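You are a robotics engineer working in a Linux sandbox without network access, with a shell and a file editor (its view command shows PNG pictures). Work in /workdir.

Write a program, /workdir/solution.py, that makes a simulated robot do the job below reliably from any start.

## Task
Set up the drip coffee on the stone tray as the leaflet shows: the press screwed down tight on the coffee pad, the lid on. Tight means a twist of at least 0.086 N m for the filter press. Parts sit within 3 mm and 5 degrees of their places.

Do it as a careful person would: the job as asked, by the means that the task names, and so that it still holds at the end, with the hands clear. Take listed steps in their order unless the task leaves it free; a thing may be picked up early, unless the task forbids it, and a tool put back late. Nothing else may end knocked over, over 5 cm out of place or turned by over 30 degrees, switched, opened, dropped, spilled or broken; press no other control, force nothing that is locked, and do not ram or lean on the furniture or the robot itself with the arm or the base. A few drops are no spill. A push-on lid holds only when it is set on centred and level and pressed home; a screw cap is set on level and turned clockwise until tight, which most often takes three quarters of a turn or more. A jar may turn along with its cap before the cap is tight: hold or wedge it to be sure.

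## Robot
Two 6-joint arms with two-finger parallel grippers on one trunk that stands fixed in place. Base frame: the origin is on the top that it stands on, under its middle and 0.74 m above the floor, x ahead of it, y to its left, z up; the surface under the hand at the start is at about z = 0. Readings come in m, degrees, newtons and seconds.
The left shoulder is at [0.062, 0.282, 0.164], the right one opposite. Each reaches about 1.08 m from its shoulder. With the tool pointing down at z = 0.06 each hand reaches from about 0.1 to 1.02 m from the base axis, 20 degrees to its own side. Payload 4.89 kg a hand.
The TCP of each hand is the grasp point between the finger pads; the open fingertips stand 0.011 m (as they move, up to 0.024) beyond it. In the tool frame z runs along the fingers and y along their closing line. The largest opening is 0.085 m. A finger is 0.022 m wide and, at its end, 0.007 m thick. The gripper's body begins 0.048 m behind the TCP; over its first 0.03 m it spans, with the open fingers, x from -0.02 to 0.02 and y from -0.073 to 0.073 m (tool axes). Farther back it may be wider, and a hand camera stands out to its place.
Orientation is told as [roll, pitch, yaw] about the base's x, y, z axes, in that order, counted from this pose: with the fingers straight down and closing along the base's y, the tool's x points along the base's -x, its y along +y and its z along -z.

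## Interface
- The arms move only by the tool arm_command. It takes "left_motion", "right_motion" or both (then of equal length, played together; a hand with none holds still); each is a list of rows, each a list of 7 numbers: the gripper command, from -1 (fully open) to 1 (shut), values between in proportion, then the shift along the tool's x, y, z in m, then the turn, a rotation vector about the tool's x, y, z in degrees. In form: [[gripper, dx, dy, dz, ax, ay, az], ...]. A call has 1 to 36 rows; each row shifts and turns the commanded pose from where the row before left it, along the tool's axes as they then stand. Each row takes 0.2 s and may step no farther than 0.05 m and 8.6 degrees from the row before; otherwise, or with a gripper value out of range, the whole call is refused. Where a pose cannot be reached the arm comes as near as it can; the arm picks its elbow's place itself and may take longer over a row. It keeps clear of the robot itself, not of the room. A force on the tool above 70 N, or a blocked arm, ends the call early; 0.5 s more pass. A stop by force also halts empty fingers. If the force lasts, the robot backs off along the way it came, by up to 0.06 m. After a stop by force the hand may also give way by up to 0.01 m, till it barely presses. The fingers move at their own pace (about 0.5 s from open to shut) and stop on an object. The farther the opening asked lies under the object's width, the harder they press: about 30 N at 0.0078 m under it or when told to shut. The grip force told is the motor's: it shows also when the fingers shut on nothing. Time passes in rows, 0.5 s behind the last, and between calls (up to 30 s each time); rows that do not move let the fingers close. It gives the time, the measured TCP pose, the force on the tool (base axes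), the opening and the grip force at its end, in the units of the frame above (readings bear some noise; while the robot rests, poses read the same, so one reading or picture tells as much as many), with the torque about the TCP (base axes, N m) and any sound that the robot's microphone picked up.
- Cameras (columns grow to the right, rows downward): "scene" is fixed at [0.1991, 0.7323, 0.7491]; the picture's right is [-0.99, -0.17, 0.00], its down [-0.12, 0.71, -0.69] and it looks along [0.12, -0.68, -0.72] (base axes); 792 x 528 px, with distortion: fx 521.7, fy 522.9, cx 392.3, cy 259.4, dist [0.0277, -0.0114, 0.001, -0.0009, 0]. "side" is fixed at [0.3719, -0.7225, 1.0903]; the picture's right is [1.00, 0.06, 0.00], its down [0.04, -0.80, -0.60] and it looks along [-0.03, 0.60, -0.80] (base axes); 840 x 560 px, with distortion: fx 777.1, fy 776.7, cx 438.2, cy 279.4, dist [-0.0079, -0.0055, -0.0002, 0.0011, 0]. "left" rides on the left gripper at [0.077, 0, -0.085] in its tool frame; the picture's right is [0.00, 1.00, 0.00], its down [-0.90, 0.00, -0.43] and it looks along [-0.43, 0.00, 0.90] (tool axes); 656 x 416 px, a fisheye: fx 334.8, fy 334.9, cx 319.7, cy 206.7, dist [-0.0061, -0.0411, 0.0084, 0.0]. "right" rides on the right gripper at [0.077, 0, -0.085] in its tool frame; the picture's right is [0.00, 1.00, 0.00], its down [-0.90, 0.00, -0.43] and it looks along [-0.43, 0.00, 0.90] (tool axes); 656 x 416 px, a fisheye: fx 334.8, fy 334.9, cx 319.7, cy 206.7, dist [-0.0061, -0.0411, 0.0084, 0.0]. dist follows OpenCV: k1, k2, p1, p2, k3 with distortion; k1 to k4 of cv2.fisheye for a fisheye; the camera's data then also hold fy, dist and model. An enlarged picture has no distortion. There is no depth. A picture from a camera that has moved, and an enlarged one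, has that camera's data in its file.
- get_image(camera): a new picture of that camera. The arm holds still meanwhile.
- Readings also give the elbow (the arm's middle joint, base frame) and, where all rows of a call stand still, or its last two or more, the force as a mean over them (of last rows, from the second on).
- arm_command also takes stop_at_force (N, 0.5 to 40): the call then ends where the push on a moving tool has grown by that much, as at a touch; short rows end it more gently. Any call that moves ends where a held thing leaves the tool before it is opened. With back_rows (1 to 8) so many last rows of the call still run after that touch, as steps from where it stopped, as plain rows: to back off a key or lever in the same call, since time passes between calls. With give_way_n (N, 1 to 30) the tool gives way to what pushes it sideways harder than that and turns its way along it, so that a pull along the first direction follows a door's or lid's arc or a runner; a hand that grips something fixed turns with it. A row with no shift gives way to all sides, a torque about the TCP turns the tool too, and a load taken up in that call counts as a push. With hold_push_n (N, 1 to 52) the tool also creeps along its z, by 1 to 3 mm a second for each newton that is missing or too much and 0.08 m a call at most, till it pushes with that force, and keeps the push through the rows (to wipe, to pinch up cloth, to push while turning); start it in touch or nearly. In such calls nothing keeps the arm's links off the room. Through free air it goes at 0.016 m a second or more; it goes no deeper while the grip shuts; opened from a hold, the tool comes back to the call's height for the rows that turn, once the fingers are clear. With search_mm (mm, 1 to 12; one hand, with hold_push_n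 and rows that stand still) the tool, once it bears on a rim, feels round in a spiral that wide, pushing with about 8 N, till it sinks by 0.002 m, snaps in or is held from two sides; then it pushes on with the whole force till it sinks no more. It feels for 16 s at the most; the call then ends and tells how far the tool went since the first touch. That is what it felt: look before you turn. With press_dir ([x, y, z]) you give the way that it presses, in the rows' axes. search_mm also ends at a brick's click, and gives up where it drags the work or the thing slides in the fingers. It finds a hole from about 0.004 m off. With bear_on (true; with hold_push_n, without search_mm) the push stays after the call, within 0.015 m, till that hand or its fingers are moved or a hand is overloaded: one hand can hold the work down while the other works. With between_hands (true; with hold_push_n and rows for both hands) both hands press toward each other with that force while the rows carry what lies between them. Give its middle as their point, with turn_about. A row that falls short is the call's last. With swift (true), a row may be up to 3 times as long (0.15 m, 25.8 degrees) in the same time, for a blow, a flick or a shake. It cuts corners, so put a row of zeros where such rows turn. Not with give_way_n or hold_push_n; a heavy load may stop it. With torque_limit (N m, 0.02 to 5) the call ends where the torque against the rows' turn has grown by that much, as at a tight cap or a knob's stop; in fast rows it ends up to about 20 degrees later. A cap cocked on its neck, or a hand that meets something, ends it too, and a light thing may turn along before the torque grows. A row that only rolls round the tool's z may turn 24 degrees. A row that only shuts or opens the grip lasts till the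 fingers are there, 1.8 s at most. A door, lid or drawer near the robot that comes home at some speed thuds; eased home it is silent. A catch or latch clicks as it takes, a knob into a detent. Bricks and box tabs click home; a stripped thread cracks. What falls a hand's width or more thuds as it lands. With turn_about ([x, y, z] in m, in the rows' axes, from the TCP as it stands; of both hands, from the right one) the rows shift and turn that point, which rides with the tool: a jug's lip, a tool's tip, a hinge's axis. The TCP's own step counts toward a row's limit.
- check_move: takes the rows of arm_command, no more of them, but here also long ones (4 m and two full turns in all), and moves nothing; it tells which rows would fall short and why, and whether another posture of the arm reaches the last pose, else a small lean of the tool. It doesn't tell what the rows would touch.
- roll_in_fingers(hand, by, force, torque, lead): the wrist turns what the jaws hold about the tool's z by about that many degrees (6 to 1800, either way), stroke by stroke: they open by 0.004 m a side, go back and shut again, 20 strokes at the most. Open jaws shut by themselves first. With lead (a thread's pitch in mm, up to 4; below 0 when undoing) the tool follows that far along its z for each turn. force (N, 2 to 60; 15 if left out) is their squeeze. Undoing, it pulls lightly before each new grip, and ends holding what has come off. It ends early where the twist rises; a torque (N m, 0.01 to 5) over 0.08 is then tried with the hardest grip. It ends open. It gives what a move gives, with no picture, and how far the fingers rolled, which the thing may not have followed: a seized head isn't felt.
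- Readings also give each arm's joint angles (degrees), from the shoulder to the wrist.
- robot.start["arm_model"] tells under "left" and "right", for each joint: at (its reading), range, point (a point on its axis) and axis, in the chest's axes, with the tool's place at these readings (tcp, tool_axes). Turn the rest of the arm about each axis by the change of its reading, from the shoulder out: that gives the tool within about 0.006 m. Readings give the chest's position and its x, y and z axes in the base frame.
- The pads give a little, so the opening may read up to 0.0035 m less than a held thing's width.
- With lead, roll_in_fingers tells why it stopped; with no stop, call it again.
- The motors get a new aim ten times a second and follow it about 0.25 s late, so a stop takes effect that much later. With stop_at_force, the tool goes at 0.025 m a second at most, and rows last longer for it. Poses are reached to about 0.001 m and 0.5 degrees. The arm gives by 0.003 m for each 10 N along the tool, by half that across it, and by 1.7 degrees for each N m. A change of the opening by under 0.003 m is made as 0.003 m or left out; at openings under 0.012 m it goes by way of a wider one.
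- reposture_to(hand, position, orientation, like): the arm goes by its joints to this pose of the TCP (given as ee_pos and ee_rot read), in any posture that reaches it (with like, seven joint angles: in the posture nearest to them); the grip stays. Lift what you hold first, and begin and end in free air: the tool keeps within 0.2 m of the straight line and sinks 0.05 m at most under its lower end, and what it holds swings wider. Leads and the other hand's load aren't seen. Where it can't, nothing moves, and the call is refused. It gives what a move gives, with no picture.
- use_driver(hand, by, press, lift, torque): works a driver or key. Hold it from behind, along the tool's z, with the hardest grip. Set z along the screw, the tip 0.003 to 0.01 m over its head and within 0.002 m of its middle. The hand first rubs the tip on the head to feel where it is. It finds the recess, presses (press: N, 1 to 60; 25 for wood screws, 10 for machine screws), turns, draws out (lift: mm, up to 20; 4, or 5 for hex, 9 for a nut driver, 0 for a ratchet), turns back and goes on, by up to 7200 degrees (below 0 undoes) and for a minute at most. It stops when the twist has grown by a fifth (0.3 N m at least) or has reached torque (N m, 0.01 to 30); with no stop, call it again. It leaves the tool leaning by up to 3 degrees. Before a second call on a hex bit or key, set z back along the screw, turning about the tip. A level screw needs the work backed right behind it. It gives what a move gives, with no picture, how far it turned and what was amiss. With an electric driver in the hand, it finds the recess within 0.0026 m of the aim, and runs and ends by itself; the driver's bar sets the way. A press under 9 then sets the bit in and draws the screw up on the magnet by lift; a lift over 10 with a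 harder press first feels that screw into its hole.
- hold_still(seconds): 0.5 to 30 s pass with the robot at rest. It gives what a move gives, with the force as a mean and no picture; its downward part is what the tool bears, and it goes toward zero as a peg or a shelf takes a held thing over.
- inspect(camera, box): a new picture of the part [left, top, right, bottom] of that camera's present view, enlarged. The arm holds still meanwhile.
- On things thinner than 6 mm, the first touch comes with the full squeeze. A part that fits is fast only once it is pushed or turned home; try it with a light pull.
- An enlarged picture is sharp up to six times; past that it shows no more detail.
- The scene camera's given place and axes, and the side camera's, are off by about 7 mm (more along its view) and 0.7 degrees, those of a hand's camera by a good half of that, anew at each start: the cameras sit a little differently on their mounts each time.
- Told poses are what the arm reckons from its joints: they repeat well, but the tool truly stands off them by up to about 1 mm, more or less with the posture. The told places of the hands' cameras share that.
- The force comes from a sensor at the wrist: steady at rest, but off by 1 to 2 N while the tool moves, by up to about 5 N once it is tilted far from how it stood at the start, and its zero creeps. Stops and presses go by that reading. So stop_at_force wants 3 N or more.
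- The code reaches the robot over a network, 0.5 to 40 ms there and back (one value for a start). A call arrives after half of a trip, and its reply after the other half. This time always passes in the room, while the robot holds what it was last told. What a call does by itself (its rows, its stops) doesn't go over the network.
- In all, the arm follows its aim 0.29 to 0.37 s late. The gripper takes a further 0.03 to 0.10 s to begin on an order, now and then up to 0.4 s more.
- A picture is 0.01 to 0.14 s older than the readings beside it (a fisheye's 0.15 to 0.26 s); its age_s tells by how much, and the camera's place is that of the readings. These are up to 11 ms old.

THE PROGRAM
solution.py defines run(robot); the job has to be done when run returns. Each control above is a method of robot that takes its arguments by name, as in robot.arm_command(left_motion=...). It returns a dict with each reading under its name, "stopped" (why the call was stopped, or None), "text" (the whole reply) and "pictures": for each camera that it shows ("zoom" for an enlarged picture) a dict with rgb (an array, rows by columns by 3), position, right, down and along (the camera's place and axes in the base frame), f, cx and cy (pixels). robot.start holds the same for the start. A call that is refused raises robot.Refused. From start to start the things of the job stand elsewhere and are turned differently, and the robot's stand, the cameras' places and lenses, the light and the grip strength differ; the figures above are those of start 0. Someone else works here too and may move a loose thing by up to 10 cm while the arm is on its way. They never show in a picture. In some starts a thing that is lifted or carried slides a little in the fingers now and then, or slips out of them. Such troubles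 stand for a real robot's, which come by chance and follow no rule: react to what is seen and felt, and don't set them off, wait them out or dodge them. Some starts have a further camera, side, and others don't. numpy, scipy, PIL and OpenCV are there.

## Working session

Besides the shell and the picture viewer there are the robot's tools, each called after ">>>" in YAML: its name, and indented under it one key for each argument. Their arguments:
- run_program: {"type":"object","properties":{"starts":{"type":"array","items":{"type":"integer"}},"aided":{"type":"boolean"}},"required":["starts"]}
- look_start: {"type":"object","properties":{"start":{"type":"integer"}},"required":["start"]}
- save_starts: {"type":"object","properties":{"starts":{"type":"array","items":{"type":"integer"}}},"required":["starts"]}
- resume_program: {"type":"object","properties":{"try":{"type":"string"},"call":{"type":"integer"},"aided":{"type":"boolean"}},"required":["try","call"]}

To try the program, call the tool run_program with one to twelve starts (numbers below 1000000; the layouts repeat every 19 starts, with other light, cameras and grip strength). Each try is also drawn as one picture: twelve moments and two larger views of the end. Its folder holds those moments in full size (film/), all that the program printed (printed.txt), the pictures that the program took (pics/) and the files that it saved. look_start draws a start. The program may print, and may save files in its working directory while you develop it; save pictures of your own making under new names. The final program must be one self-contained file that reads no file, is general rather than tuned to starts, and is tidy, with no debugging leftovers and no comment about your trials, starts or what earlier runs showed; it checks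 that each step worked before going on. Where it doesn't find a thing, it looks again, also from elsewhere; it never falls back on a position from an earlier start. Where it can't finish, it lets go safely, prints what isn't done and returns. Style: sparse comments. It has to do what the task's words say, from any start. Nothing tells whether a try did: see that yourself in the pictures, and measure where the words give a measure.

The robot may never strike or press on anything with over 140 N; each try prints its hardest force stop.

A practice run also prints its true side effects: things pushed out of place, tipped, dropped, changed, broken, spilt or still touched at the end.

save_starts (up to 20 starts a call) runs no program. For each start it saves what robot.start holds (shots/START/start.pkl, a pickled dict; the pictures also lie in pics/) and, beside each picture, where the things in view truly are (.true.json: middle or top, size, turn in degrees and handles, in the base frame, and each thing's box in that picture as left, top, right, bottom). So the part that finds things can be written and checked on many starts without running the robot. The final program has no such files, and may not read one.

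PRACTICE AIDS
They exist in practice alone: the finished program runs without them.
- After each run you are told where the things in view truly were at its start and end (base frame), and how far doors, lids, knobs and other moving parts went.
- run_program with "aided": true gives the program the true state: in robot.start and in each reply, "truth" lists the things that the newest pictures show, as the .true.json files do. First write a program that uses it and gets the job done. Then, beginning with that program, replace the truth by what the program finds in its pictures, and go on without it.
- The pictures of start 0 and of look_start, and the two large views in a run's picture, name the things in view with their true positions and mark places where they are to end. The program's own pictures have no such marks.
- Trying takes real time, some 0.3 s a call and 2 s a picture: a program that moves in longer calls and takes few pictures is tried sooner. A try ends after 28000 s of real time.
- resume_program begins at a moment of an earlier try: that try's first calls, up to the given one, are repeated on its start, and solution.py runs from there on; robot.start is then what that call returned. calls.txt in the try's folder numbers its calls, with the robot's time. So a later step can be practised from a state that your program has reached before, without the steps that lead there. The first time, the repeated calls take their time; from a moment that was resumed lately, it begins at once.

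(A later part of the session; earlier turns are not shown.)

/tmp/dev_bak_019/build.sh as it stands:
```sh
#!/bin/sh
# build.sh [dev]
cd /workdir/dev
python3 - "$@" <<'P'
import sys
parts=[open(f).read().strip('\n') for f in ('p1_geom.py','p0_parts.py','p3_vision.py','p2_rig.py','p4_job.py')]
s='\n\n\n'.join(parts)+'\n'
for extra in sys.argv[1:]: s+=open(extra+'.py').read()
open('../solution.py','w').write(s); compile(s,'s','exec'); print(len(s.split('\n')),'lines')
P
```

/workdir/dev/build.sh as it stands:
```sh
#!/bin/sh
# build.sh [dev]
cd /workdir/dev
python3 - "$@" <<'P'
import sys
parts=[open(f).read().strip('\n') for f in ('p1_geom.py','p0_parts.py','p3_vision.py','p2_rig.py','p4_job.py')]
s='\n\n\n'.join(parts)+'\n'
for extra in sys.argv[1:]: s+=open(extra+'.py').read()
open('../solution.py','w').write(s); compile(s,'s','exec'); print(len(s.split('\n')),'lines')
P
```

>>> run_program:
  starts: [354,355,356,357,358,359,360,361,362,363,364,365]

```text
start 354: the program ran to its end; ended at 753 s after 477 calls; force stops 0; side effects: none; picture: runs/040_start354/film.png
truly, at the start (base frame, m): stone tray middle [0.364, 0.164, 0.01], turned -88.0 degrees; warming bowl middle [0.537, 0.36, 0.025], turned 167.0 degrees; coffee glass middle [0.36, -0.056, 0.043], turned -122.0 degrees; filter plate middle [0.159, 0.247, 0.009], turned -112.0 degrees; filter chamber middle [0.418, -0.27, 0.029], turned -4.0 degrees; coffee pad middle [0.378, 0.425, 0.007], turned 44.0 degrees; filter lid middle [0.19, 0.102, 0.019], turned 122.0 degrees; filter press middle [0.154, -0.171, 0.023], turned 128.0 degrees; leaflet middle [0.589, -0.009, 0.133], turned -86.0 degrees
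truly, at the end (base frame, m): stone tray middle [0.364, 0.164, 0.01], turned -88.0 degrees; warming bowl middle [0.364, 0.165, 0.039], turned 137.0 degrees; coffee glass middle [0.364, 0.165, 0.068], turned -105.0 degrees; filter plate middle [0.364, 0.165, 0.112], turned -142.0 degrees; filter chamber middle [0.364, 0.164, 0.134], turned 93.0 degrees; coffee pad middle [0.364, 0.164, 0.122], turned -6.0 degrees; filter lid middle [0.365, 0.164, 0.175], turned 156.0 degrees; filter press middle [0.364, 0.164, 0.152], turned 170.0 degrees
the drip coffee is set up

start 355: the program ran to its end; ended at 689 s after 473 calls; force stops 0; side effects: none; picture: runs/040_start355/film.png
truly, at the start (base frame, m): stone tray middle [0.359, 0.167, 0.01], turned 3.0 degrees; warming bowl middle [0.468, 0.486, 0.025], turned -62.0 degrees; coffee glass middle [0.488, 0.018, 0.043], turned 122.0 degrees; filter plate middle [0.29, 0.351, 0.009], turned -21.0 degrees; filter chamber middle [0.411, -0.156, 0.029], turned 85.0 degrees; coffee pad middle [0.113, 0.242, 0.007], turned 52.0 degrees; filter lid middle [0.38, -0.035, 0.019], turned 137.0 degrees; filter press middle [0.195, 0.155, 0.023], turned -34.0 degrees; leaflet middle [0.652, 0.107, 0.133], turned -90.0 degrees
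truly, at the end (base frame, m): stone tray middle [0.359, 0.167, 0.01], turned 3.0 degrees; warming bowl middle [0.36, 0.166, 0.039], turned -113.0 degrees; coffee glass middle [0.36, 0.167, 0.068], turned 125.0 degrees; filter plate middle [0.36, 0.167, 0.112], turned -58.0 degrees; filter chamber middle [0.36, 0.166, 0.134], turned 2.0 degrees; coffee pad middle [0.36, 0.167, 0.122], turned 33.0 degrees; filter lid middle [0.36, 0.166, 0.175], turned 159.0 degrees; filter press middle [0.36, 0.166, 0.152], turned -41.0 degrees
the part slipped out of the left hand
the drip coffee is set up

start 356: the program ran to its end; ended at 834 s after 543 calls; force stops 0; side effects: none; picture: runs/040_start356/film.png
truly, at the start (base frame, m): stone tray middle [0.381, 0.138, 0.01], turned -124.0 degrees; warming bowl middle [0.394, 0.359, 0.025], turned -59.0 degrees; coffee glass middle [0.331, -0.099, 0.043], turned -150.0 degrees; filter plate middle [0.193, 0.004, 0.009], turned -87.0 degrees; filter chamber middle [0.295, -0.255, 0.029], turned -61.0 degrees; coffee pad middle [0.198, 0.359, 0.007], turned -39.0 degrees; filter lid middle [0.057, -0.097, 0.019], turned -163.0 degrees; filter press middle [0.428, -0.087, 0.023], turned 151.0 degrees; leaflet middle [0.609, 0.124, 0.133], turned -90.0 degrees
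truly, at the end (base frame, m): stone tray middle [0.381, 0.138, 0.01], turned -124.0 degrees; warming bowl middle [0.381, 0.138, 0.039], turned -82.0 degrees; coffee glass middle [0.381, 0.139, 0.068], turned -132.0 degrees; filter plate middle [0.383, 0.139, 0.112], turned -49.0 degrees; filter chamber middle [0.382, 0.138, 0.134], turned 56.0 degrees; coffee pad middle [0.382, 0.139, 0.122], turned -42.0 degrees; filter lid middle [0.383, 0.138, 0.175], turned 178.0 degrees; filter press middle [0.382, 0.138, 0.152], turned -10.0 degrees
the part slipped out of the right hand
the part slipped out of the right hand
the drip coffee is set up

start 357: the program ran to its end; ended at 616 s after 423 calls; force stops 0; side effects: none; picture: runs/040_start357/film.png
truly, at the start (base frame, m): stone tray middle [0.365, 0.006, 0.01], turned -173.0 degrees; warming bowl middle [0.356, 0.24, 0.025], turned -82.0 degrees; coffee glass middle [0.325, -0.198, 0.043], turned 42.0 degrees; filter plate middle [0.138, 0.248, 0.009], turned -25.0 degrees; filter chamber middle [0.163, -0.134, 0.029], turned 99.0 degrees; coffee pad middle [0.267, 0.133, 0.007], turned -1.0 degrees; filter lid middle [0.485, -0.241, 0.019], turned -96.0 degrees; filter press middle [0.139, 0.008, 0.023], turned 164.0 degrees; leaflet middle [0.634, 0.04, 0.133], turned -87.0 degrees
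truly, at the end (base frame, m): stone tray middle [0.365, 0.006, 0.01], turned -173.0 degrees; warming bowl middle [0.366, 0.006, 0.039], turned -94.0 degrees; coffee glass middle [0.365, 0.007, 0.068], turned 49.0 degrees; filter plate middle [0.365, 0.006, 0.112], turned -59.0 degrees; filter chamber middle [0.366, 0.006, 0.134], turned -172.0 degrees; coffee pad middle [0.367, 0.007, 0.122], turned -19.0 degrees; filter lid middle [0.366, 0.007, 0.175], turned -87.0 degrees; filter press middle [0.366, 0.006, 0.152], turned 144.0 degrees
the drip coffee is set up

start 358: the program ran to its end; ended at 752 s after 503 calls; force stops 0; side effects: none; picture: runs/040_start358/film.png
truly, at the start (base frame, m): stone tray middle [0.355, -0.123, 0.01], turned -11.0 degrees; warming bowl middle [0.138, 0.233, 0.025], turned 10.0 degrees; coffee glass middle [0.114, -0.119, 0.043], turned -60.0 degrees; filter plate middle [0.164, 0.038, 0.009], turned 104.0 degrees; filter chamber middle [0.208, -0.325, 0.029], turned 73.0 degrees; coffee pad middle [0.422, -0.268, 0.007], turned 116.0 degrees; filter lid middle [0.419, -0.398, 0.019], turned 176.0 degrees; filter press middle [0.298, -0.382, 0.023], turned 66.0 degrees; leaflet middle [0.619, -0.17, 0.133], turned -92.0 degrees
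truly, at the end (base frame, m): stone tray middle [0.355, -0.123, 0.01], turned -11.0 degrees; warming bowl middle [0.356, -0.122, 0.039], turned -16.0 degrees; coffee glass middle [0.355, -0.123, 0.068], turned -103.0 degrees; filter plate middle [0.355, -0.123, 0.112], turned 62.0 degrees; filter chamber middle [0.355, -0.123, 0.134], turned 169.0 degrees; coffee pad middle [0.355, -0.124, 0.122], turned 124.0 degrees; filter lid middle [0.355, -0.123, 0.175], turned -135.0 degrees; filter press middle [0.355, -0.123, 0.152], turned 88.0 degrees
the bowl is not between the fingers
the part slipped out of the right hand
the drip coffee is set up

start 359: the program ran to its end; ended at 585 s after 410 calls; force stops 0; side effects: none; picture: runs/040_start359/film.png
truly, at the start (base frame, m): stone tray middle [0.328, 0.123, 0.01], turned -89.0 degrees; warming bowl middle [0.332, 0.363, 0.025], turned 87.0 degrees; coffee glass middle [0.153, 0.183, 0.043], turned -157.0 degrees; filter plate middle [0.246, 0.542, 0.009], turned 46.0 degrees; filter chamber middle [0.356, -0.132, 0.029], turned 146.0 degrees; coffee pad middle [0.173, 0.345, 0.007], turned -156.0 degrees; filter lid middle [0.246, -0.11, 0.019], turned -90.0 degrees; filter press middle [0.472, 0.153, 0.023], turned -28.0 degrees; leaflet middle [0.637, 0.185, 0.133], turned -94.0 degrees
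truly, at the end (base frame, m): stone tray middle [0.328, 0.123, 0.01], turned -89.0 degrees; warming bowl middle [0.327, 0.123, 0.039], turned 56.0 degrees; coffee glass middle [0.328, 0.123, 0.068], turned -146.0 degrees; filter plate middle [0.328, 0.124, 0.112], turned -44.0 degrees; filter chamber middle [0.328, 0.123, 0.134], turned 91.0 degrees; coffee pad middle [0.328, 0.124, 0.122], turned -162.0 degrees; filter lid middle [0.329, 0.123, 0.175], turned -79.0 degrees; filter press middle [0.328, 0.123, 0.152], turned -32.0 degrees
the drip coffee is set up

start 360: the program ran to its end; ended at 588 s after 409 calls; force stops 0; side effects: none; picture: runs/040_start360/film.png
truly, at the start (base frame, m): stone tray middle [0.341, 0.186, 0.01], turned -90.0 degrees; warming bowl middle [0.176, 0.251, 0.025], turned 146.0 degrees; coffee glass middle [0.401, -0.097, 0.043], turned -17.0 degrees; filter plate middle [0.372, 0.502, 0.009], turned 72.0 degrees; filter chamber middle [0.15, 0.084, 0.029], turned -32.0 degrees; coffee pad middle [0.462, 0.21, 0.007], turned 162.0 degrees; filter lid middle [0.29, -0.128, 0.019], turned -115.0 degrees; filter press middle [0.3, -0.028, 0.023], turned 35.0 degrees; leaflet middle [0.639, 0.223, 0.133], turned -93.0 degrees
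truly, at the end (base frame, m): stone tray middle [0.341, 0.186, 0.01], turned -90.0 degrees; warming bowl middle [0.341, 0.186, 0.039], turned 156.0 degrees; coffee glass middle [0.341, 0.186, 0.068], turned 12.0 degrees; filter plate middle [0.34, 0.187, 0.112], turned 2.0 degrees; filter chamber middle [0.34, 0.186, 0.134], turned 89.0 degrees; coffee pad middle [0.34, 0.185, 0.122], turned 128.0 degrees; filter lid middle [0.341, 0.186, 0.175], turned -86.0 degrees; filter press middle [0.34, 0.186, 0.152], turned 65.0 degrees
the drip coffee is set up

start 361: the program ran to its end; ended at 635 s after 442 calls; force stops 0; side effects: none; picture: runs/040_start361/film.png
truly, at the start (base frame, m): stone tray middle [0.213, 0.08, 0.01], turned 52.0 degrees; warming bowl middle [0.424, 0.288, 0.025], turned 91.0 degrees; coffee glass middle [0.403, 0.163, 0.043], turned 165.0 degrees; filter plate middle [0.258, 0.375, 0.009], turned -59.0 degrees; filter chamber middle [0.391, -0.226, 0.029], turned 102.0 degrees; coffee pad middle [0.216, 0.248, 0.007], turned 104.0 degrees; filter lid middle [0.445, -0.023, 0.019], turned 79.0 degrees; filter press middle [0.294, -0.122, 0.023], turned -50.0 degrees; leaflet middle [0.634, 0.166, 0.133], turned -94.0 degrees
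truly, at the end (base frame, m): stone tray middle [0.213, 0.08, 0.01], turned 52.0 degrees; warming bowl middle [0.213, 0.08, 0.039], turned 43.0 degrees; coffee glass middle [0.213, 0.08, 0.068], turned 137.0 degrees; filter plate middle [0.212, 0.08, 0.112], turned -65.0 degrees; filter chamber middle [0.212, 0.08, 0.134], turned 51.0 degrees; coffee pad middle [0.212, 0.08, 0.122], turned 90.0 degrees; filter lid middle [0.212, 0.08, 0.175], turned 112.0 degrees; filter press middle [0.212, 0.08, 0.152], turned -30.0 degrees
the chamber is not between the fingers
the drip coffee is set up

start 362: the program ran to its end; ended at 584 s after 411 calls; force stops 0; side effects: none; picture: runs/040_start362/film.png
truly, at the start (base frame, m): stone tray middle [0.285, 0.03, 0.01], turned -90.0 degrees; warming bowl middle [0.332, 0.284, 0.025], turned 47.0 degrees; coffee glass middle [0.328, -0.161, 0.043], turned -36.0 degrees; filter plate middle [0.056, 0.171, 0.009], turned 104.0 degrees; filter chamber middle [0.232, -0.304, 0.029], turned -9.0 degrees; coffee pad middle [0.172, 0.186, 0.007], turned 52.0 degrees; filter lid middle [0.14, 0.029, 0.019], turned -135.0 degrees; filter press middle [0.405, 0.013, 0.023], turned 90.0 degrees; leaflet middle [0.589, 0.066, 0.133], turned -88.0 degrees
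truly, at the end (base frame, m): stone tray middle [0.285, 0.03, 0.01], turned -90.0 degrees; warming bowl middle [0.285, 0.03, 0.039], turned 17.0 degrees; coffee glass middle [0.285, 0.03, 0.068], turned -24.0 degrees; filter plate middle [0.285, 0.03, 0.112], turned 115.0 degrees; filter chamber middle [0.285, 0.03, 0.134], turned 90.0 degrees; coffee pad middle [0.286, 0.03, 0.122], turned 53.0 degrees; filter lid middle [0.286, 0.031, 0.175], turned -145.0 degrees; filter press middle [0.285, 0.03, 0.152], turned 106.0 degrees
the drip coffee is set up

start 363: the program ran to its end; ended at 610 s after 428 calls; force stops 0; side effects: none; picture: runs/040_start363/film.png
truly, at the start (base frame, m): stone tray middle [0.247, 0.211, 0.01], turned 104.0 degrees; warming bowl middle [0.423, 0.323, 0.025], turned -97.0 degrees; coffee glass middle [0.273, -0.034, 0.043], turned -45.0 degrees; filter plate middle [0.234, 0.415, 0.009], turned 167.0 degrees; filter chamber middle [0.4, -0.206, 0.029], turned 104.0 degrees; coffee pad middle [0.453, 0.197, 0.007], turned -114.0 degrees; filter lid middle [0.444, 0.102, 0.019], turned 157.0 degrees; filter press middle [0.367, -0.112, 0.023], turned -172.0 degrees; leaflet middle [0.624, 0.13, 0.133], turned -90.0 degrees
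truly, at the end (base frame, m): stone tray middle [0.247, 0.211, 0.01], turned 104.0 degrees; warming bowl middle [0.247, 0.211, 0.039], turned 109.0 degrees; coffee glass middle [0.248, 0.211, 0.068], turned -22.0 degrees; filter plate middle [0.247, 0.21, 0.112], turned 171.0 degrees; filter chamber middle [0.248, 0.211, 0.134], turned 105.0 degrees; coffee pad middle [0.247, 0.21, 0.122], turned -91.0 degrees; filter lid middle [0.248, 0.21, 0.175], turned 162.0 degrees; filter press middle [0.248, 0.211, 0.152], turned -141.0 degrees
the drip coffee is set up

start 364: the program ran to its end; ended at 726 s after 485 calls; force stops 0; side effects: none; picture: runs/040_start364/film.png
truly, at the start (base frame, m): stone tray middle [0.335, 0.016, 0.01], turned -78.0 degrees; warming bowl middle [0.354, 0.246, 0.025], turned -109.0 degrees; coffee glass middle [0.143, -0.063, 0.043], turned -176.0 degrees; filter plate middle [0.441, 0.407, 0.009], turned -102.0 degrees; filter chamber middle [0.269, -0.229, 0.029], turned -110.0 degrees; coffee pad middle [0.481, -0.066, 0.007], turned -73.0 degrees; filter lid middle [0.466, -0.147, 0.019], turned 83.0 degrees; filter press middle [0.193, 0.058, 0.023], turned 46.0 degrees; leaflet middle [0.635, 0.014, 0.133], turned -92.0 degrees
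truly, at the end (base frame, m): stone tray middle [0.335, 0.016, 0.01], turned -78.0 degrees; warming bowl middle [0.335, 0.016, 0.039], turned -127.0 degrees; coffee glass middle [0.336, 0.016, 0.068], turned -136.0 degrees; filter plate middle [0.336, 0.017, 0.112], turned -160.0 degrees; filter chamber middle [0.336, 0.016, 0.134], turned -78.0 degrees; coffee pad middle [0.336, 0.016, 0.122], turned -78.0 degrees; filter lid middle [0.336, 0.016, 0.175], turned 85.0 degrees; filter press middle [0.336, 0.016, 0.152], turned 56.0 degrees
the part slipped out of the left hand
the drip coffee is set up

start 365: the program ran to its end; ended at 614 s after 423 calls; force stops 0; side effects: none; picture: runs/040_start365/film.png
truly, at the start (base frame, m): stone tray middle [0.216, 0.09, 0.01], turned 96.0 degrees; warming bowl middle [0.442, 0.228, 0.025], turned -80.0 degrees; coffee glass middle [0.25, -0.195, 0.043], turned -110.0 degrees; filter plate middle [0.289, 0.357, 0.009], turned -92.0 degrees; filter chamber middle [0.475, -0.357, 0.029], turned -6.0 degrees; coffee pad middle [0.379, -0.142, 0.007], turned -75.0 degrees; filter lid middle [0.174, -0.312, 0.019], turned 131.0 degrees; filter press middle [0.068, -0.121, 0.023], turned 147.0 degrees; leaflet middle [0.635, -0.019, 0.133], turned -85.0 degrees
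truly, at the end (base frame, m): stone tray middle [0.216, 0.09, 0.01], turned 96.0 degrees; warming bowl middle [0.217, 0.09, 0.039], turned -125.0 degrees; coffee glass middle [0.216, 0.091, 0.068], turned -94.0 degrees; filter plate middle [0.216, 0.09, 0.112], turned -136.0 degrees; filter chamber middle [0.215, 0.091, 0.134], turned 95.0 degrees; coffee pad middle [0.215, 0.091, 0.122], turned -35.0 degrees; filter lid middle [0.216, 0.091, 0.175], turned 167.0 degrees; filter press middle [0.215, 0.091, 0.152], turned 128.0 degrees
the drip coffee is set up
```

```bash
cd /workdir && sed -n 1312,1384p solution.py
```

```text
            if part in FALLEN and tilt_of(self.places[part]) > 50:
                self.stand_up(part)
                self.search(part)
                continue
            for hand, above, on in self.grasps(part)[:40]:
                if self.planner.work_at(hand, above, on):
                    break
            else:
                raise Trouble(f'no hand can get at the {part.name}')
            self.hand = hand
            self.rig.grip(hand, part.jaws[0])
            if looked_from is not None and strides(line(looked_from, above), 0.015, 20) < 1:
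                return hand, above, on
            pose = self.look(hand, part, self.places[part], 0.016)
            if pose is None:
                self.search(part)
            else:
                self.places[part] = levelled(part, pose)
            looked_from = None if pose is None else above
        raise Trouble(f'the {part.name} was not seen from close by')

    def take_hold(self, part):
        rig = self.rig
        hand, above, on = self.approach(part)
        grasp = inverse(self.places[part]) @ on
        if rig.feel(hand, on) and rig.pose(hand)[2, 3] > on[2, 3] + 1.5 * MM:
            raise Trouble(f'the fingers met something on their way to the {part.name}')
        pose = self.look(hand, part, self.places[part], 0.006)
        if pose is None or apart(levelled(part, pose), self.places[part]) > 0.005:
            raise Trouble(f'the {part.name} is not between the fingers')
        self.places[part] = shift(*(levelled(part, pose) - self.places[part])[:2, 3]) @ self.places[part]
        rig.go(hand, self.places[part] @ grasp, 0.1)
        if abs(rig.grip(hand, part.jaws[1]) - part.jaws[2]) > min(0.004, 0.8 * part.jaws[2]):
            raise Trouble(f'the fingers did not close on the {part.name}')
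        return hand

    def let_go(self, hand, part):
        self.rig.grip(hand, part.jaws[3])
        self.rig.go(hand, shift(z=part.height - part.pinch[1] + 0.03) @ self.rig.aim[hand], 0.25)

    def pick_up(self, part):
        rig, hand = self.rig, self.take_hold(part)
        self.planner.load[hand] = part, inverse(rig.pose(hand)) @ self.places[part]
        lift = max(CRUISE, self.places[part][2, 3] + 0.05) - self.places[part][2, 3] + 0.005
        if rig.feel(hand, shift(z=0.02) @ rig.aim[hand], 10):
            raise Trouble(f'the {part.name} did not come free')
        rig.go(hand, shift(z=lift - 0.02) @ rig.aim[hand], 0.3)
        self.check_load(hand)
        del self.places[part]
        return hand

    def check_load(self, hand):
        """Measures how the part sits in the fingers."""
        part, held = self.planner.load[hand]
        pose = self.look(hand, part, self.rig.pose(hand) @ held, 0.012, 0.006, 6, 18)
        if pose is None:
            raise Trouble(f'the {part.name} is not seen in the {hand} hand')
        self.planner.load[hand] = part, inverse(self.rig.pose(hand)) @ pose
        return self.planner.load[hand][1]

    def set_down(self, hand):
        """Puts the load on the stack."""
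        rig, planner = self.rig, self.planner
        part, held = planner.load[hand]
        base = base_of(part)
        for yaw in self.placings(hand, part, held):
            if planner.work_at(hand, *self.over(part, self.target(part) @ turn(z=yaw), held)):
                break
        else:
            raise Trouble(f'the {hand} hand cannot bring the {part.name} to its place')
        pose = self.look(hand, base, self.places[base])
        if pose is not None:
            self.places[base] = levelled(base, pose)
```

View /workdir/runs/040_start356/film.png

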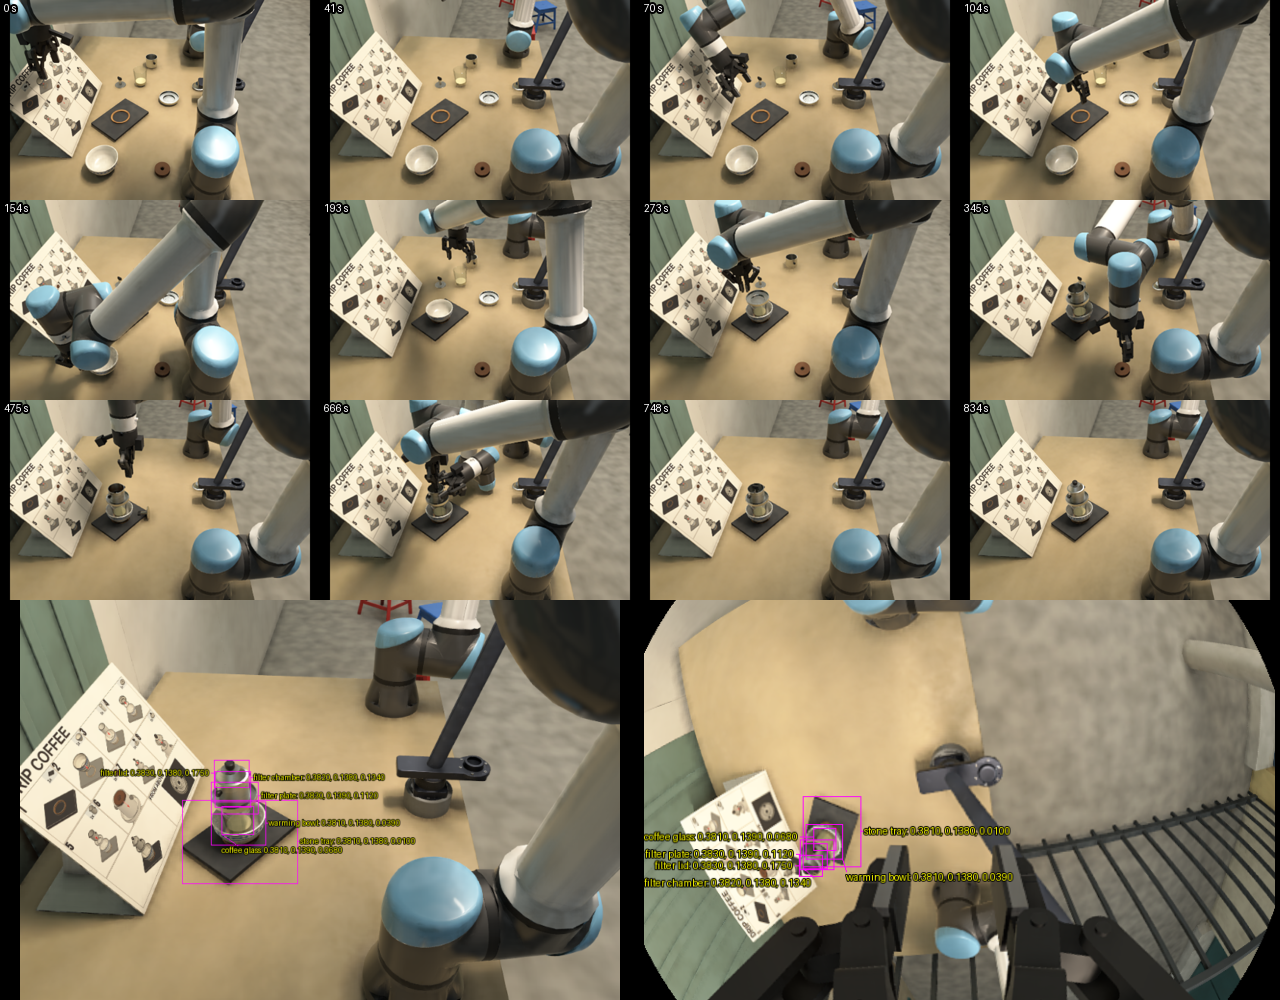

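```bash
cd /workdir && sed -i 's/        hand, above, on = self.approach(part)/        hand, _, on = self.approach(part)/' dev/p4_job.py && dev/build.sh && diff solution.py dev/sol_v2.py; cp solution.py dev/sol_v3.py; ls runs/040_start356; grep -n -i 'torque\|twist' runs/040_start356/calls.txt | tail -5 | cut -c1-260; tail -3 runs/040_start356/calls.txt | cut -c1-260
```

```text
1677 lines
1335c1335
<         hand, _, on = self.approach(part)
---
>         hand, above, on = self.approach(part)
calls.txt
film
film.png
pics
printed.txt
solution.py
541 829.5 s arm_command
542 829.6 s check_move
543 834.5 s arm_command
```

>>> run_program:
  starts: [366,367,368,369,370,371,372,373,374,375,376,377]

```text
start 366: the program ran to its end; ended at 575 s after 419 calls; force stops 0; side effects: none; picture: runs/041_start366/film.png
truly, at the start (base frame, m): stone tray middle [0.079, 0.156, 0.01], turned -8.0 degrees; warming bowl middle [0.262, 0.298, 0.025], turned -100.0 degrees; coffee glass middle [0.104, -0.001, 0.043], turned 94.0 degrees; filter plate middle [0.264, 0.086, 0.009], turned 154.0 degrees; filter chamber middle [0.066, -0.138, 0.029], turned -20.0 degrees; coffee pad middle [0.369, -0.025, 0.007], turned 39.0 degrees; filter lid middle [0.223, -0.19, 0.019], turned 72.0 degrees; filter press middle [0.192, -0.031, 0.023], turned -75.0 degrees; leaflet middle [0.542, 0.111, 0.133], turned -93.0 degrees
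truly, at the end (base frame, m): stone tray middle [0.079, 0.156, 0.01], turned -8.0 degrees; warming bowl middle [0.079, 0.157, 0.039], turned -148.0 degrees; coffee glass middle [0.079, 0.157, 0.068], turned 107.0 degrees; filter plate middle [0.079, 0.157, 0.112], turned 145.0 degrees; filter chamber middle [0.079, 0.156, 0.134], turned -9.0 degrees; coffee pad middle [0.079, 0.156, 0.122], turned 69.0 degrees; filter lid middle [0.079, 0.157, 0.175], turned 83.0 degrees; filter press middle [0.079, 0.156, 0.152], turned -51.0 degrees
the drip coffee is set up

start 367: the program ran to its end; ended at 624 s after 407 calls; force stops 0; side effects: none; picture: runs/041_start367/film.png
truly, at the start (base frame, m): stone tray middle [0.391, 0.293, 0.01], turned -152.0 degrees; warming bowl middle [0.116, 0.201, 0.025], turned 47.0 degrees; coffee glass middle [0.448, -0.025, 0.043], turned -70.0 degrees; filter plate middle [0.425, 0.487, 0.009], turned -61.0 degrees; filter chamber middle [0.315, -0.239, 0.029], turned -94.0 degrees; coffee pad middle [0.221, 0.389, 0.007], turned 177.0 degrees; filter lid middle [0.335, 0.084, 0.019], turned -167.0 degrees; filter press middle [0.232, 0.127, 0.023], turned -5.0 degrees; leaflet middle [0.649, 0.105, 0.133], turned -89.0 degrees
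truly, at the end (base frame, m): stone tray middle [0.391, 0.293, 0.01], turned -152.0 degrees; warming bowl middle [0.391, 0.293, 0.039], turned 75.0 degrees; coffee glass middle [0.391, 0.293, 0.068], turned -42.0 degrees; filter plate middle [0.391, 0.293, 0.112], turned -95.0 degrees; filter chamber middle [0.216, -0.363, 0.03], turned -63.0 degrees; coffee pad middle [0.221, 0.389, 0.007], turned 177.0 degrees; filter lid middle [0.335, 0.084, 0.019], turned -167.0 degrees; filter press middle [0.232, 0.127, 0.023], turned -5.0 degrees
the part slipped out of the left hand
no hand can get at the fallen chamber
no hand can get at the fallen chamber
no hand can get at the fallen chamber
no hand can get at the fallen chamber
no hand can get at the fallen chamber
no hand can get at the fallen chamber
no hand can get at the fallen chamber
placing the chamber failed too often; not done: placing the chamber, placing the pad, placing the press, placing the lid, screwing down the press

start 368: the program ran to its end; ended at 688 s after 504 calls; force stops 0; side effects: none; picture: runs/041_start368/film.png
truly, at the start (base frame, m): stone tray middle [0.263, 0.246, 0.01], turned 164.0 degrees; warming bowl middle [0.446, 0.411, 0.025], turned 180.0 degrees; coffee glass middle [0.214, -0.099, 0.043], turned 104.0 degrees; filter plate middle [0.246, 0.554, 0.009], turned -138.0 degrees; filter chamber middle [0.343, -0.145, 0.029], turned -143.0 degrees; coffee pad middle [0.289, 0.43, 0.007], turned 177.0 degrees; filter lid middle [0.526, -0.076, 0.019], turned 50.0 degrees; filter press middle [0.254, 0.081, 0.023], turned 155.0 degrees; leaflet middle [0.627, 0.271, 0.133], turned -91.0 degrees
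truly, at the end (base frame, m): stone tray middle [0.263, 0.246, 0.01], turned 164.0 degrees; warming bowl middle [0.263, 0.246, 0.039], turned 23.0 degrees; coffee glass middle [0.264, 0.246, 0.068], turned 145.0 degrees; filter plate middle [0.264, 0.246, 0.112], turned 167.0 degrees; filter chamber middle [0.263, 0.246, 0.134], turned 163.0 degrees; coffee pad middle [0.263, 0.246, 0.122], turned 156.0 degrees; filter lid middle [0.264, 0.245, 0.175], turned 74.0 degrees; filter press middle [0.263, 0.246, 0.152], turned 159.0 degrees
the part slipped out of the right hand
the part slipped out of the right hand
the drip coffee is set up

start 369: the program ran to its end; ended at 613 s after 430 calls; force stops 0; side effects: none; picture: runs/041_start369/film.png
truly, at the start (base frame, m): stone tray middle [0.35, 0.087, 0.01], turned -92.0 degrees; warming bowl middle [0.434, 0.3, 0.025], turned 163.0 degrees; coffee glass middle [0.38, -0.129, 0.043], turned -12.0 degrees; filter plate middle [0.207, 0.497, 0.009], turned -95.0 degrees; filter chamber middle [0.491, -0.197, 0.029], turned 96.0 degrees; coffee pad middle [0.137, 0.252, 0.007], turned 41.0 degrees; filter lid middle [0.218, -0.127, 0.019], turned -178.0 degrees; filter press middle [0.207, 0.094, 0.023], turned 101.0 degrees; leaflet middle [0.636, 0.122, 0.133], turned -87.0 degrees
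truly, at the end (base frame, m): stone tray middle [0.35, 0.087, 0.01], turned -92.0 degrees; warming bowl middle [0.349, 0.086, 0.039], turned 131.0 degrees; coffee glass middle [0.35, 0.086, 0.068], turned -3.0 degrees; filter plate middle [0.35, 0.087, 0.112], turned -107.0 degrees; filter chamber middle [0.35, 0.087, 0.134], turned 88.0 degrees; coffee pad middle [0.35, 0.086, 0.122], turned 13.0 degrees; filter lid middle [0.35, 0.086, 0.175], turned -150.0 degrees; filter press middle [0.35, 0.086, 0.152], turned 86.0 degrees
the drip coffee is set up

start 370: the program ran to its end; ended at 600 s after 406 calls; force stops 0; side effects: none; picture: runs/041_start370/film.png
truly, at the start (base frame, m): stone tray middle [0.27, 0.117, 0.01], turned 163.0 degrees; warming bowl middle [0.305, 0.306, 0.025], turned 168.0 degrees; coffee glass middle [0.242, -0.176, 0.043], turned 53.0 degrees; filter plate middle [0.261, 0.436, 0.009], turned -167.0 degrees; filter chamber middle [0.095, -0.046, 0.029], turned 83.0 degrees; coffee pad middle [0.154, 0.272, 0.007], turned -71.0 degrees; filter lid middle [0.226, -0.033, 0.019], turned 89.0 degrees; filter press middle [0.087, -0.181, 0.023], turned -163.0 degrees; leaflet middle [0.536, 0.178, 0.133], turned -88.0 degrees
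truly, at the end (base frame, m): stone tray middle [0.27, 0.117, 0.01], turned 163.0 degrees; warming bowl middle [0.27, 0.116, 0.039], turned 152.0 degrees; coffee glass middle [0.271, 0.117, 0.068], turned 76.0 degrees; filter plate middle [0.27, 0.118, 0.112], turned 174.0 degrees; filter chamber middle [0.271, 0.118, 0.134], turned -15.0 degrees; coffee pad middle [0.272, 0.117, 0.122], turned -84.0 degrees; filter lid middle [0.272, 0.117, 0.175], turned 113.0 degrees; filter press middle [0.271, 0.118, 0.152], turned -118.0 degrees
the drip coffee is set up

start 371: the program ran to its end; ended at 558 s after 401 calls; force stops 0; side effects: none; picture: runs/041_start371/film.png
truly, at the start (base frame, m): stone tray middle [0.253, 0.189, 0.01], turned -166.0 degrees; warming bowl middle [0.366, 0.357, 0.025], turned -178.0 degrees; coffee glass middle [0.429, 0.183, 0.043], turned 52.0 degrees; filter plate middle [0.357, 0.496, 0.009], turned -65.0 degrees; filter chamber middle [0.309, -0.096, 0.029], turned -33.0 degrees; coffee pad middle [0.186, 0.364, 0.007], turned -59.0 degrees; filter lid middle [0.221, 0.009, 0.019], turned 91.0 degrees; filter press middle [0.454, 0.072, 0.023], turned -179.0 degrees; leaflet middle [0.641, 0.235, 0.133], turned -91.0 degrees
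truly, at the end (base frame, m): stone tray middle [0.253, 0.189, 0.01], turned -166.0 degrees; warming bowl middle [0.253, 0.189, 0.039], turned 155.0 degrees; coffee glass middle [0.254, 0.189, 0.068], turned 45.0 degrees; filter plate middle [0.253, 0.189, 0.112], turned -132.0 degrees; filter chamber middle [0.253, 0.188, 0.134], turned 14.0 degrees; coffee pad middle [0.252, 0.189, 0.122], turned -67.0 degrees; filter lid middle [0.253, 0.188, 0.175], turned 125.0 degrees; filter press middle [0.253, 0.188, 0.152], turned -170.0 degrees
the drip coffee is set up

start 372: the program ran to its end; ended at 661 s after 463 calls; force stops 0; side effects: none; picture: runs/041_start372/film.png
truly, at the start (base frame, m): stone tray middle [0.352, 0.162, 0.01], turned 89.0 degrees; warming bowl middle [0.347, 0.373, 0.025], turned 138.0 degrees; coffee glass middle [0.334, -0.151, 0.043], turned -169.0 degrees; filter plate middle [0.348, 0.529, 0.009], turned -169.0 degrees; filter chamber middle [0.281, -0.011, 0.029], turned -79.0 degrees; coffee pad middle [0.181, 0.153, 0.007], turned -126.0 degrees; filter lid middle [0.164, -0.153, 0.019], turned 58.0 degrees; filter press middle [0.115, 0.065, 0.023], turned 137.0 degrees; leaflet middle [0.612, 0.198, 0.133], turned -83.0 degrees
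truly, at the end (base frame, m): stone tray middle [0.352, 0.162, 0.01], turned 89.0 degrees; warming bowl middle [0.353, 0.162, 0.039], turned 107.0 degrees; coffee glass middle [0.352, 0.163, 0.068], turned -149.0 degrees; filter plate middle [0.352, 0.163, 0.112], turned 114.0 degrees; filter chamber middle [0.352, 0.162, 0.134], turned -91.0 degrees; coffee pad middle [0.351, 0.162, 0.122], turned -117.0 degrees; filter lid middle [0.352, 0.162, 0.175], turned 108.0 degrees; filter press middle [0.352, 0.162, 0.152], turned 167.0 degrees
the press is not between the fingers
the drip coffee is set up

start 373: the program ran to its end; ended at 686 s after 470 calls; force stops 0; side effects: none; picture: runs/041_start373/film.png
truly, at the start (base frame, m): stone tray middle [0.364, 0.164, 0.01], turned -88.0 degrees; warming bowl middle [0.537, 0.36, 0.025], turned 167.0 degrees; coffee glass middle [0.36, -0.056, 0.043], turned -122.0 degrees; filter plate middle [0.159, 0.247, 0.009], turned -112.0 degrees; filter chamber middle [0.418, -0.27, 0.029], turned -4.0 degrees; coffee pad middle [0.378, 0.425, 0.007], turned 44.0 degrees; filter lid middle [0.19, 0.103, 0.019], turned 122.0 degrees; filter press middle [0.154, -0.171, 0.023], turned 128.0 degrees; leaflet middle [0.589, -0.009, 0.133], turned -86.0 degrees
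truly, at the end (base frame, m): stone tray middle [0.364, 0.164, 0.01], turned -88.0 degrees; warming bowl middle [0.364, 0.164, 0.039], turned 140.0 degrees; coffee glass middle [0.365, 0.164, 0.068], turned -91.0 degrees; filter plate middle [0.364, 0.165, 0.112], turned -141.0 degrees; filter chamber middle [0.364, 0.165, 0.134], turned 91.0 degrees; coffee pad middle [0.364, 0.165, 0.122], turned -8.0 degrees; filter lid middle [0.365, 0.165, 0.175], turned 154.0 degrees; filter press middle [0.364, 0.165, 0.152], turned 169.0 degrees
the part slipped out of the right hand
the drip coffee is set up

start 374: the program ran to its end; ended at 607 s after 433 calls; force stops 0; side effects: none; picture: runs/041_start374/film.png
truly, at the start (base frame, m): stone tray middle [0.359, 0.167, 0.01], turned 3.0 degrees; warming bowl middle [0.468, 0.486, 0.025], turned -62.0 degrees; coffee glass middle [0.488, 0.018, 0.043], turned 122.0 degrees; filter plate middle [0.29, 0.351, 0.009], turned -21.0 degrees; filter chamber middle [0.411, -0.156, 0.029], turned 85.0 degrees; coffee pad middle [0.113, 0.242, 0.007], turned 52.0 degrees; filter lid middle [0.38, -0.035, 0.019], turned 137.0 degrees; filter press middle [0.195, 0.155, 0.023], turned -34.0 degrees; leaflet middle [0.652, 0.107, 0.133], turned -90.0 degrees
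truly, at the end (base frame, m): stone tray middle [0.359, 0.167, 0.01], turned 3.0 degrees; warming bowl middle [0.359, 0.167, 0.039], turned -119.0 degrees; coffee glass middle [0.358, 0.167, 0.068], turned 125.0 degrees; filter plate middle [0.358, 0.167, 0.112], turned -60.0 degrees; filter chamber middle [0.359, 0.167, 0.134], turned 2.0 degrees; coffee pad middle [0.359, 0.167, 0.122], turned 31.0 degrees; filter lid middle [0.359, 0.168, 0.175], turned 159.0 degrees; filter press middle [0.359, 0.167, 0.152], turned -42.0 degrees
the drip coffee is set up

start 375: the program ran to its end; ended at 598 s after 425 calls; force stops 0; side effects: none; picture: runs/041_start375/film.png
truly, at the start (base frame, m): stone tray middle [0.381, 0.138, 0.01], turned -124.0 degrees; warming bowl middle [0.394, 0.359, 0.025], turned -59.0 degrees; coffee glass middle [0.331, -0.099, 0.043], turned -150.0 degrees; filter plate middle [0.193, 0.004, 0.009], turned -87.0 degrees; filter chamber middle [0.295, -0.255, 0.029], turned -61.0 degrees; coffee pad middle [0.198, 0.359, 0.007], turned -39.0 degrees; filter lid middle [0.057, -0.097, 0.019], turned -163.0 degrees; filter press middle [0.428, -0.087, 0.023], turned 151.0 degrees; leaflet middle [0.609, 0.124, 0.133], turned -90.0 degrees
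truly, at the end (base frame, m): stone tray middle [0.381, 0.138, 0.01], turned -124.0 degrees; warming bowl middle [0.381, 0.137, 0.039], turned -83.0 degrees; coffee glass middle [0.38, 0.137, 0.068], turned -114.0 degrees; filter plate middle [0.38, 0.136, 0.112], turned -73.0 degrees; filter chamber middle [0.38, 0.137, 0.134], turned 55.0 degrees; coffee pad middle [0.38, 0.137, 0.122], turned -62.0 degrees; filter lid middle [0.38, 0.137, 0.175], turned 173.0 degrees; filter press middle [0.38, 0.137, 0.152], turned 174.0 degrees
the drip coffee is set up

start 376: the program ran to its end; ended at 598 s after 426 calls; force stops 0; side effects: none; picture: runs/041_start376/film.png
truly, at the start (base frame, m): stone tray middle [0.365, 0.006, 0.01], turned -173.0 degrees; warming bowl middle [0.356, 0.24, 0.025], turned -82.0 degrees; coffee glass middle [0.324, -0.198, 0.043], turned 42.0 degrees; filter plate middle [0.138, 0.248, 0.009], turned -25.0 degrees; filter chamber middle [0.163, -0.134, 0.029], turned 99.0 degrees; coffee pad middle [0.267, 0.133, 0.007], turned -1.0 degrees; filter lid middle [0.485, -0.242, 0.019], turned -96.0 degrees; filter press middle [0.139, 0.008, 0.023], turned 164.0 degrees; leaflet middle [0.634, 0.04, 0.133], turned -87.0 degrees
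truly, at the end (base frame, m): stone tray middle [0.365, 0.006, 0.01], turned -173.0 degrees; warming bowl middle [0.366, 0.006, 0.039], turned -94.0 degrees; coffee glass middle [0.365, 0.006, 0.068], turned 50.0 degrees; filter plate middle [0.365, 0.006, 0.112], turned -56.0 degrees; filter chamber middle [0.365, 0.006, 0.134], turned -172.0 degrees; coffee pad middle [0.364, 0.007, 0.122], turned -15.0 degrees; filter lid middle [0.366, 0.006, 0.175], turned -87.0 degrees; filter press middle [0.365, 0.006, 0.152], turned 143.0 degrees
the drip coffee is set up

start 377: the program ran to its end; ended at 599 s after 421 calls; force stops 0; side effects: none; picture: runs/041_start377/film.png
truly, at the start (base frame, m): stone tray middle [0.355, -0.123, 0.01], turned -11.0 degrees; warming bowl middle [0.138, 0.233, 0.025], turned 10.0 degrees; coffee glass middle [0.114, -0.119, 0.043], turned -60.0 degrees; filter plate middle [0.164, 0.038, 0.009], turned 104.0 degrees; filter chamber middle [0.208, -0.325, 0.029], turned 73.0 degrees; coffee pad middle [0.422, -0.268, 0.007], turned 116.0 degrees; filter lid middle [0.419, -0.398, 0.019], turned 176.0 degrees; filter press middle [0.298, -0.382, 0.023], turned 66.0 degrees; leaflet middle [0.619, -0.17, 0.133], turned -92.0 degrees
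truly, at the end (base frame, m): stone tray middle [0.355, -0.123, 0.01], turned -11.0 degrees; warming bowl middle [0.355, -0.123, 0.039], turned 0.0 degrees; coffee glass middle [0.355, -0.122, 0.068], turned -29.0 degrees; filter plate middle [0.355, -0.122, 0.112], turned 114.0 degrees; filter chamber middle [0.355, -0.122, 0.134], turned 169.0 degrees; coffee pad middle [0.355, -0.123, 0.122], turned 125.0 degrees; filter lid middle [0.356, -0.123, 0.175], turned -134.0 degrees; filter press middle [0.355, -0.122, 0.152], turned 89.0 degrees
the drip coffee is set up
```

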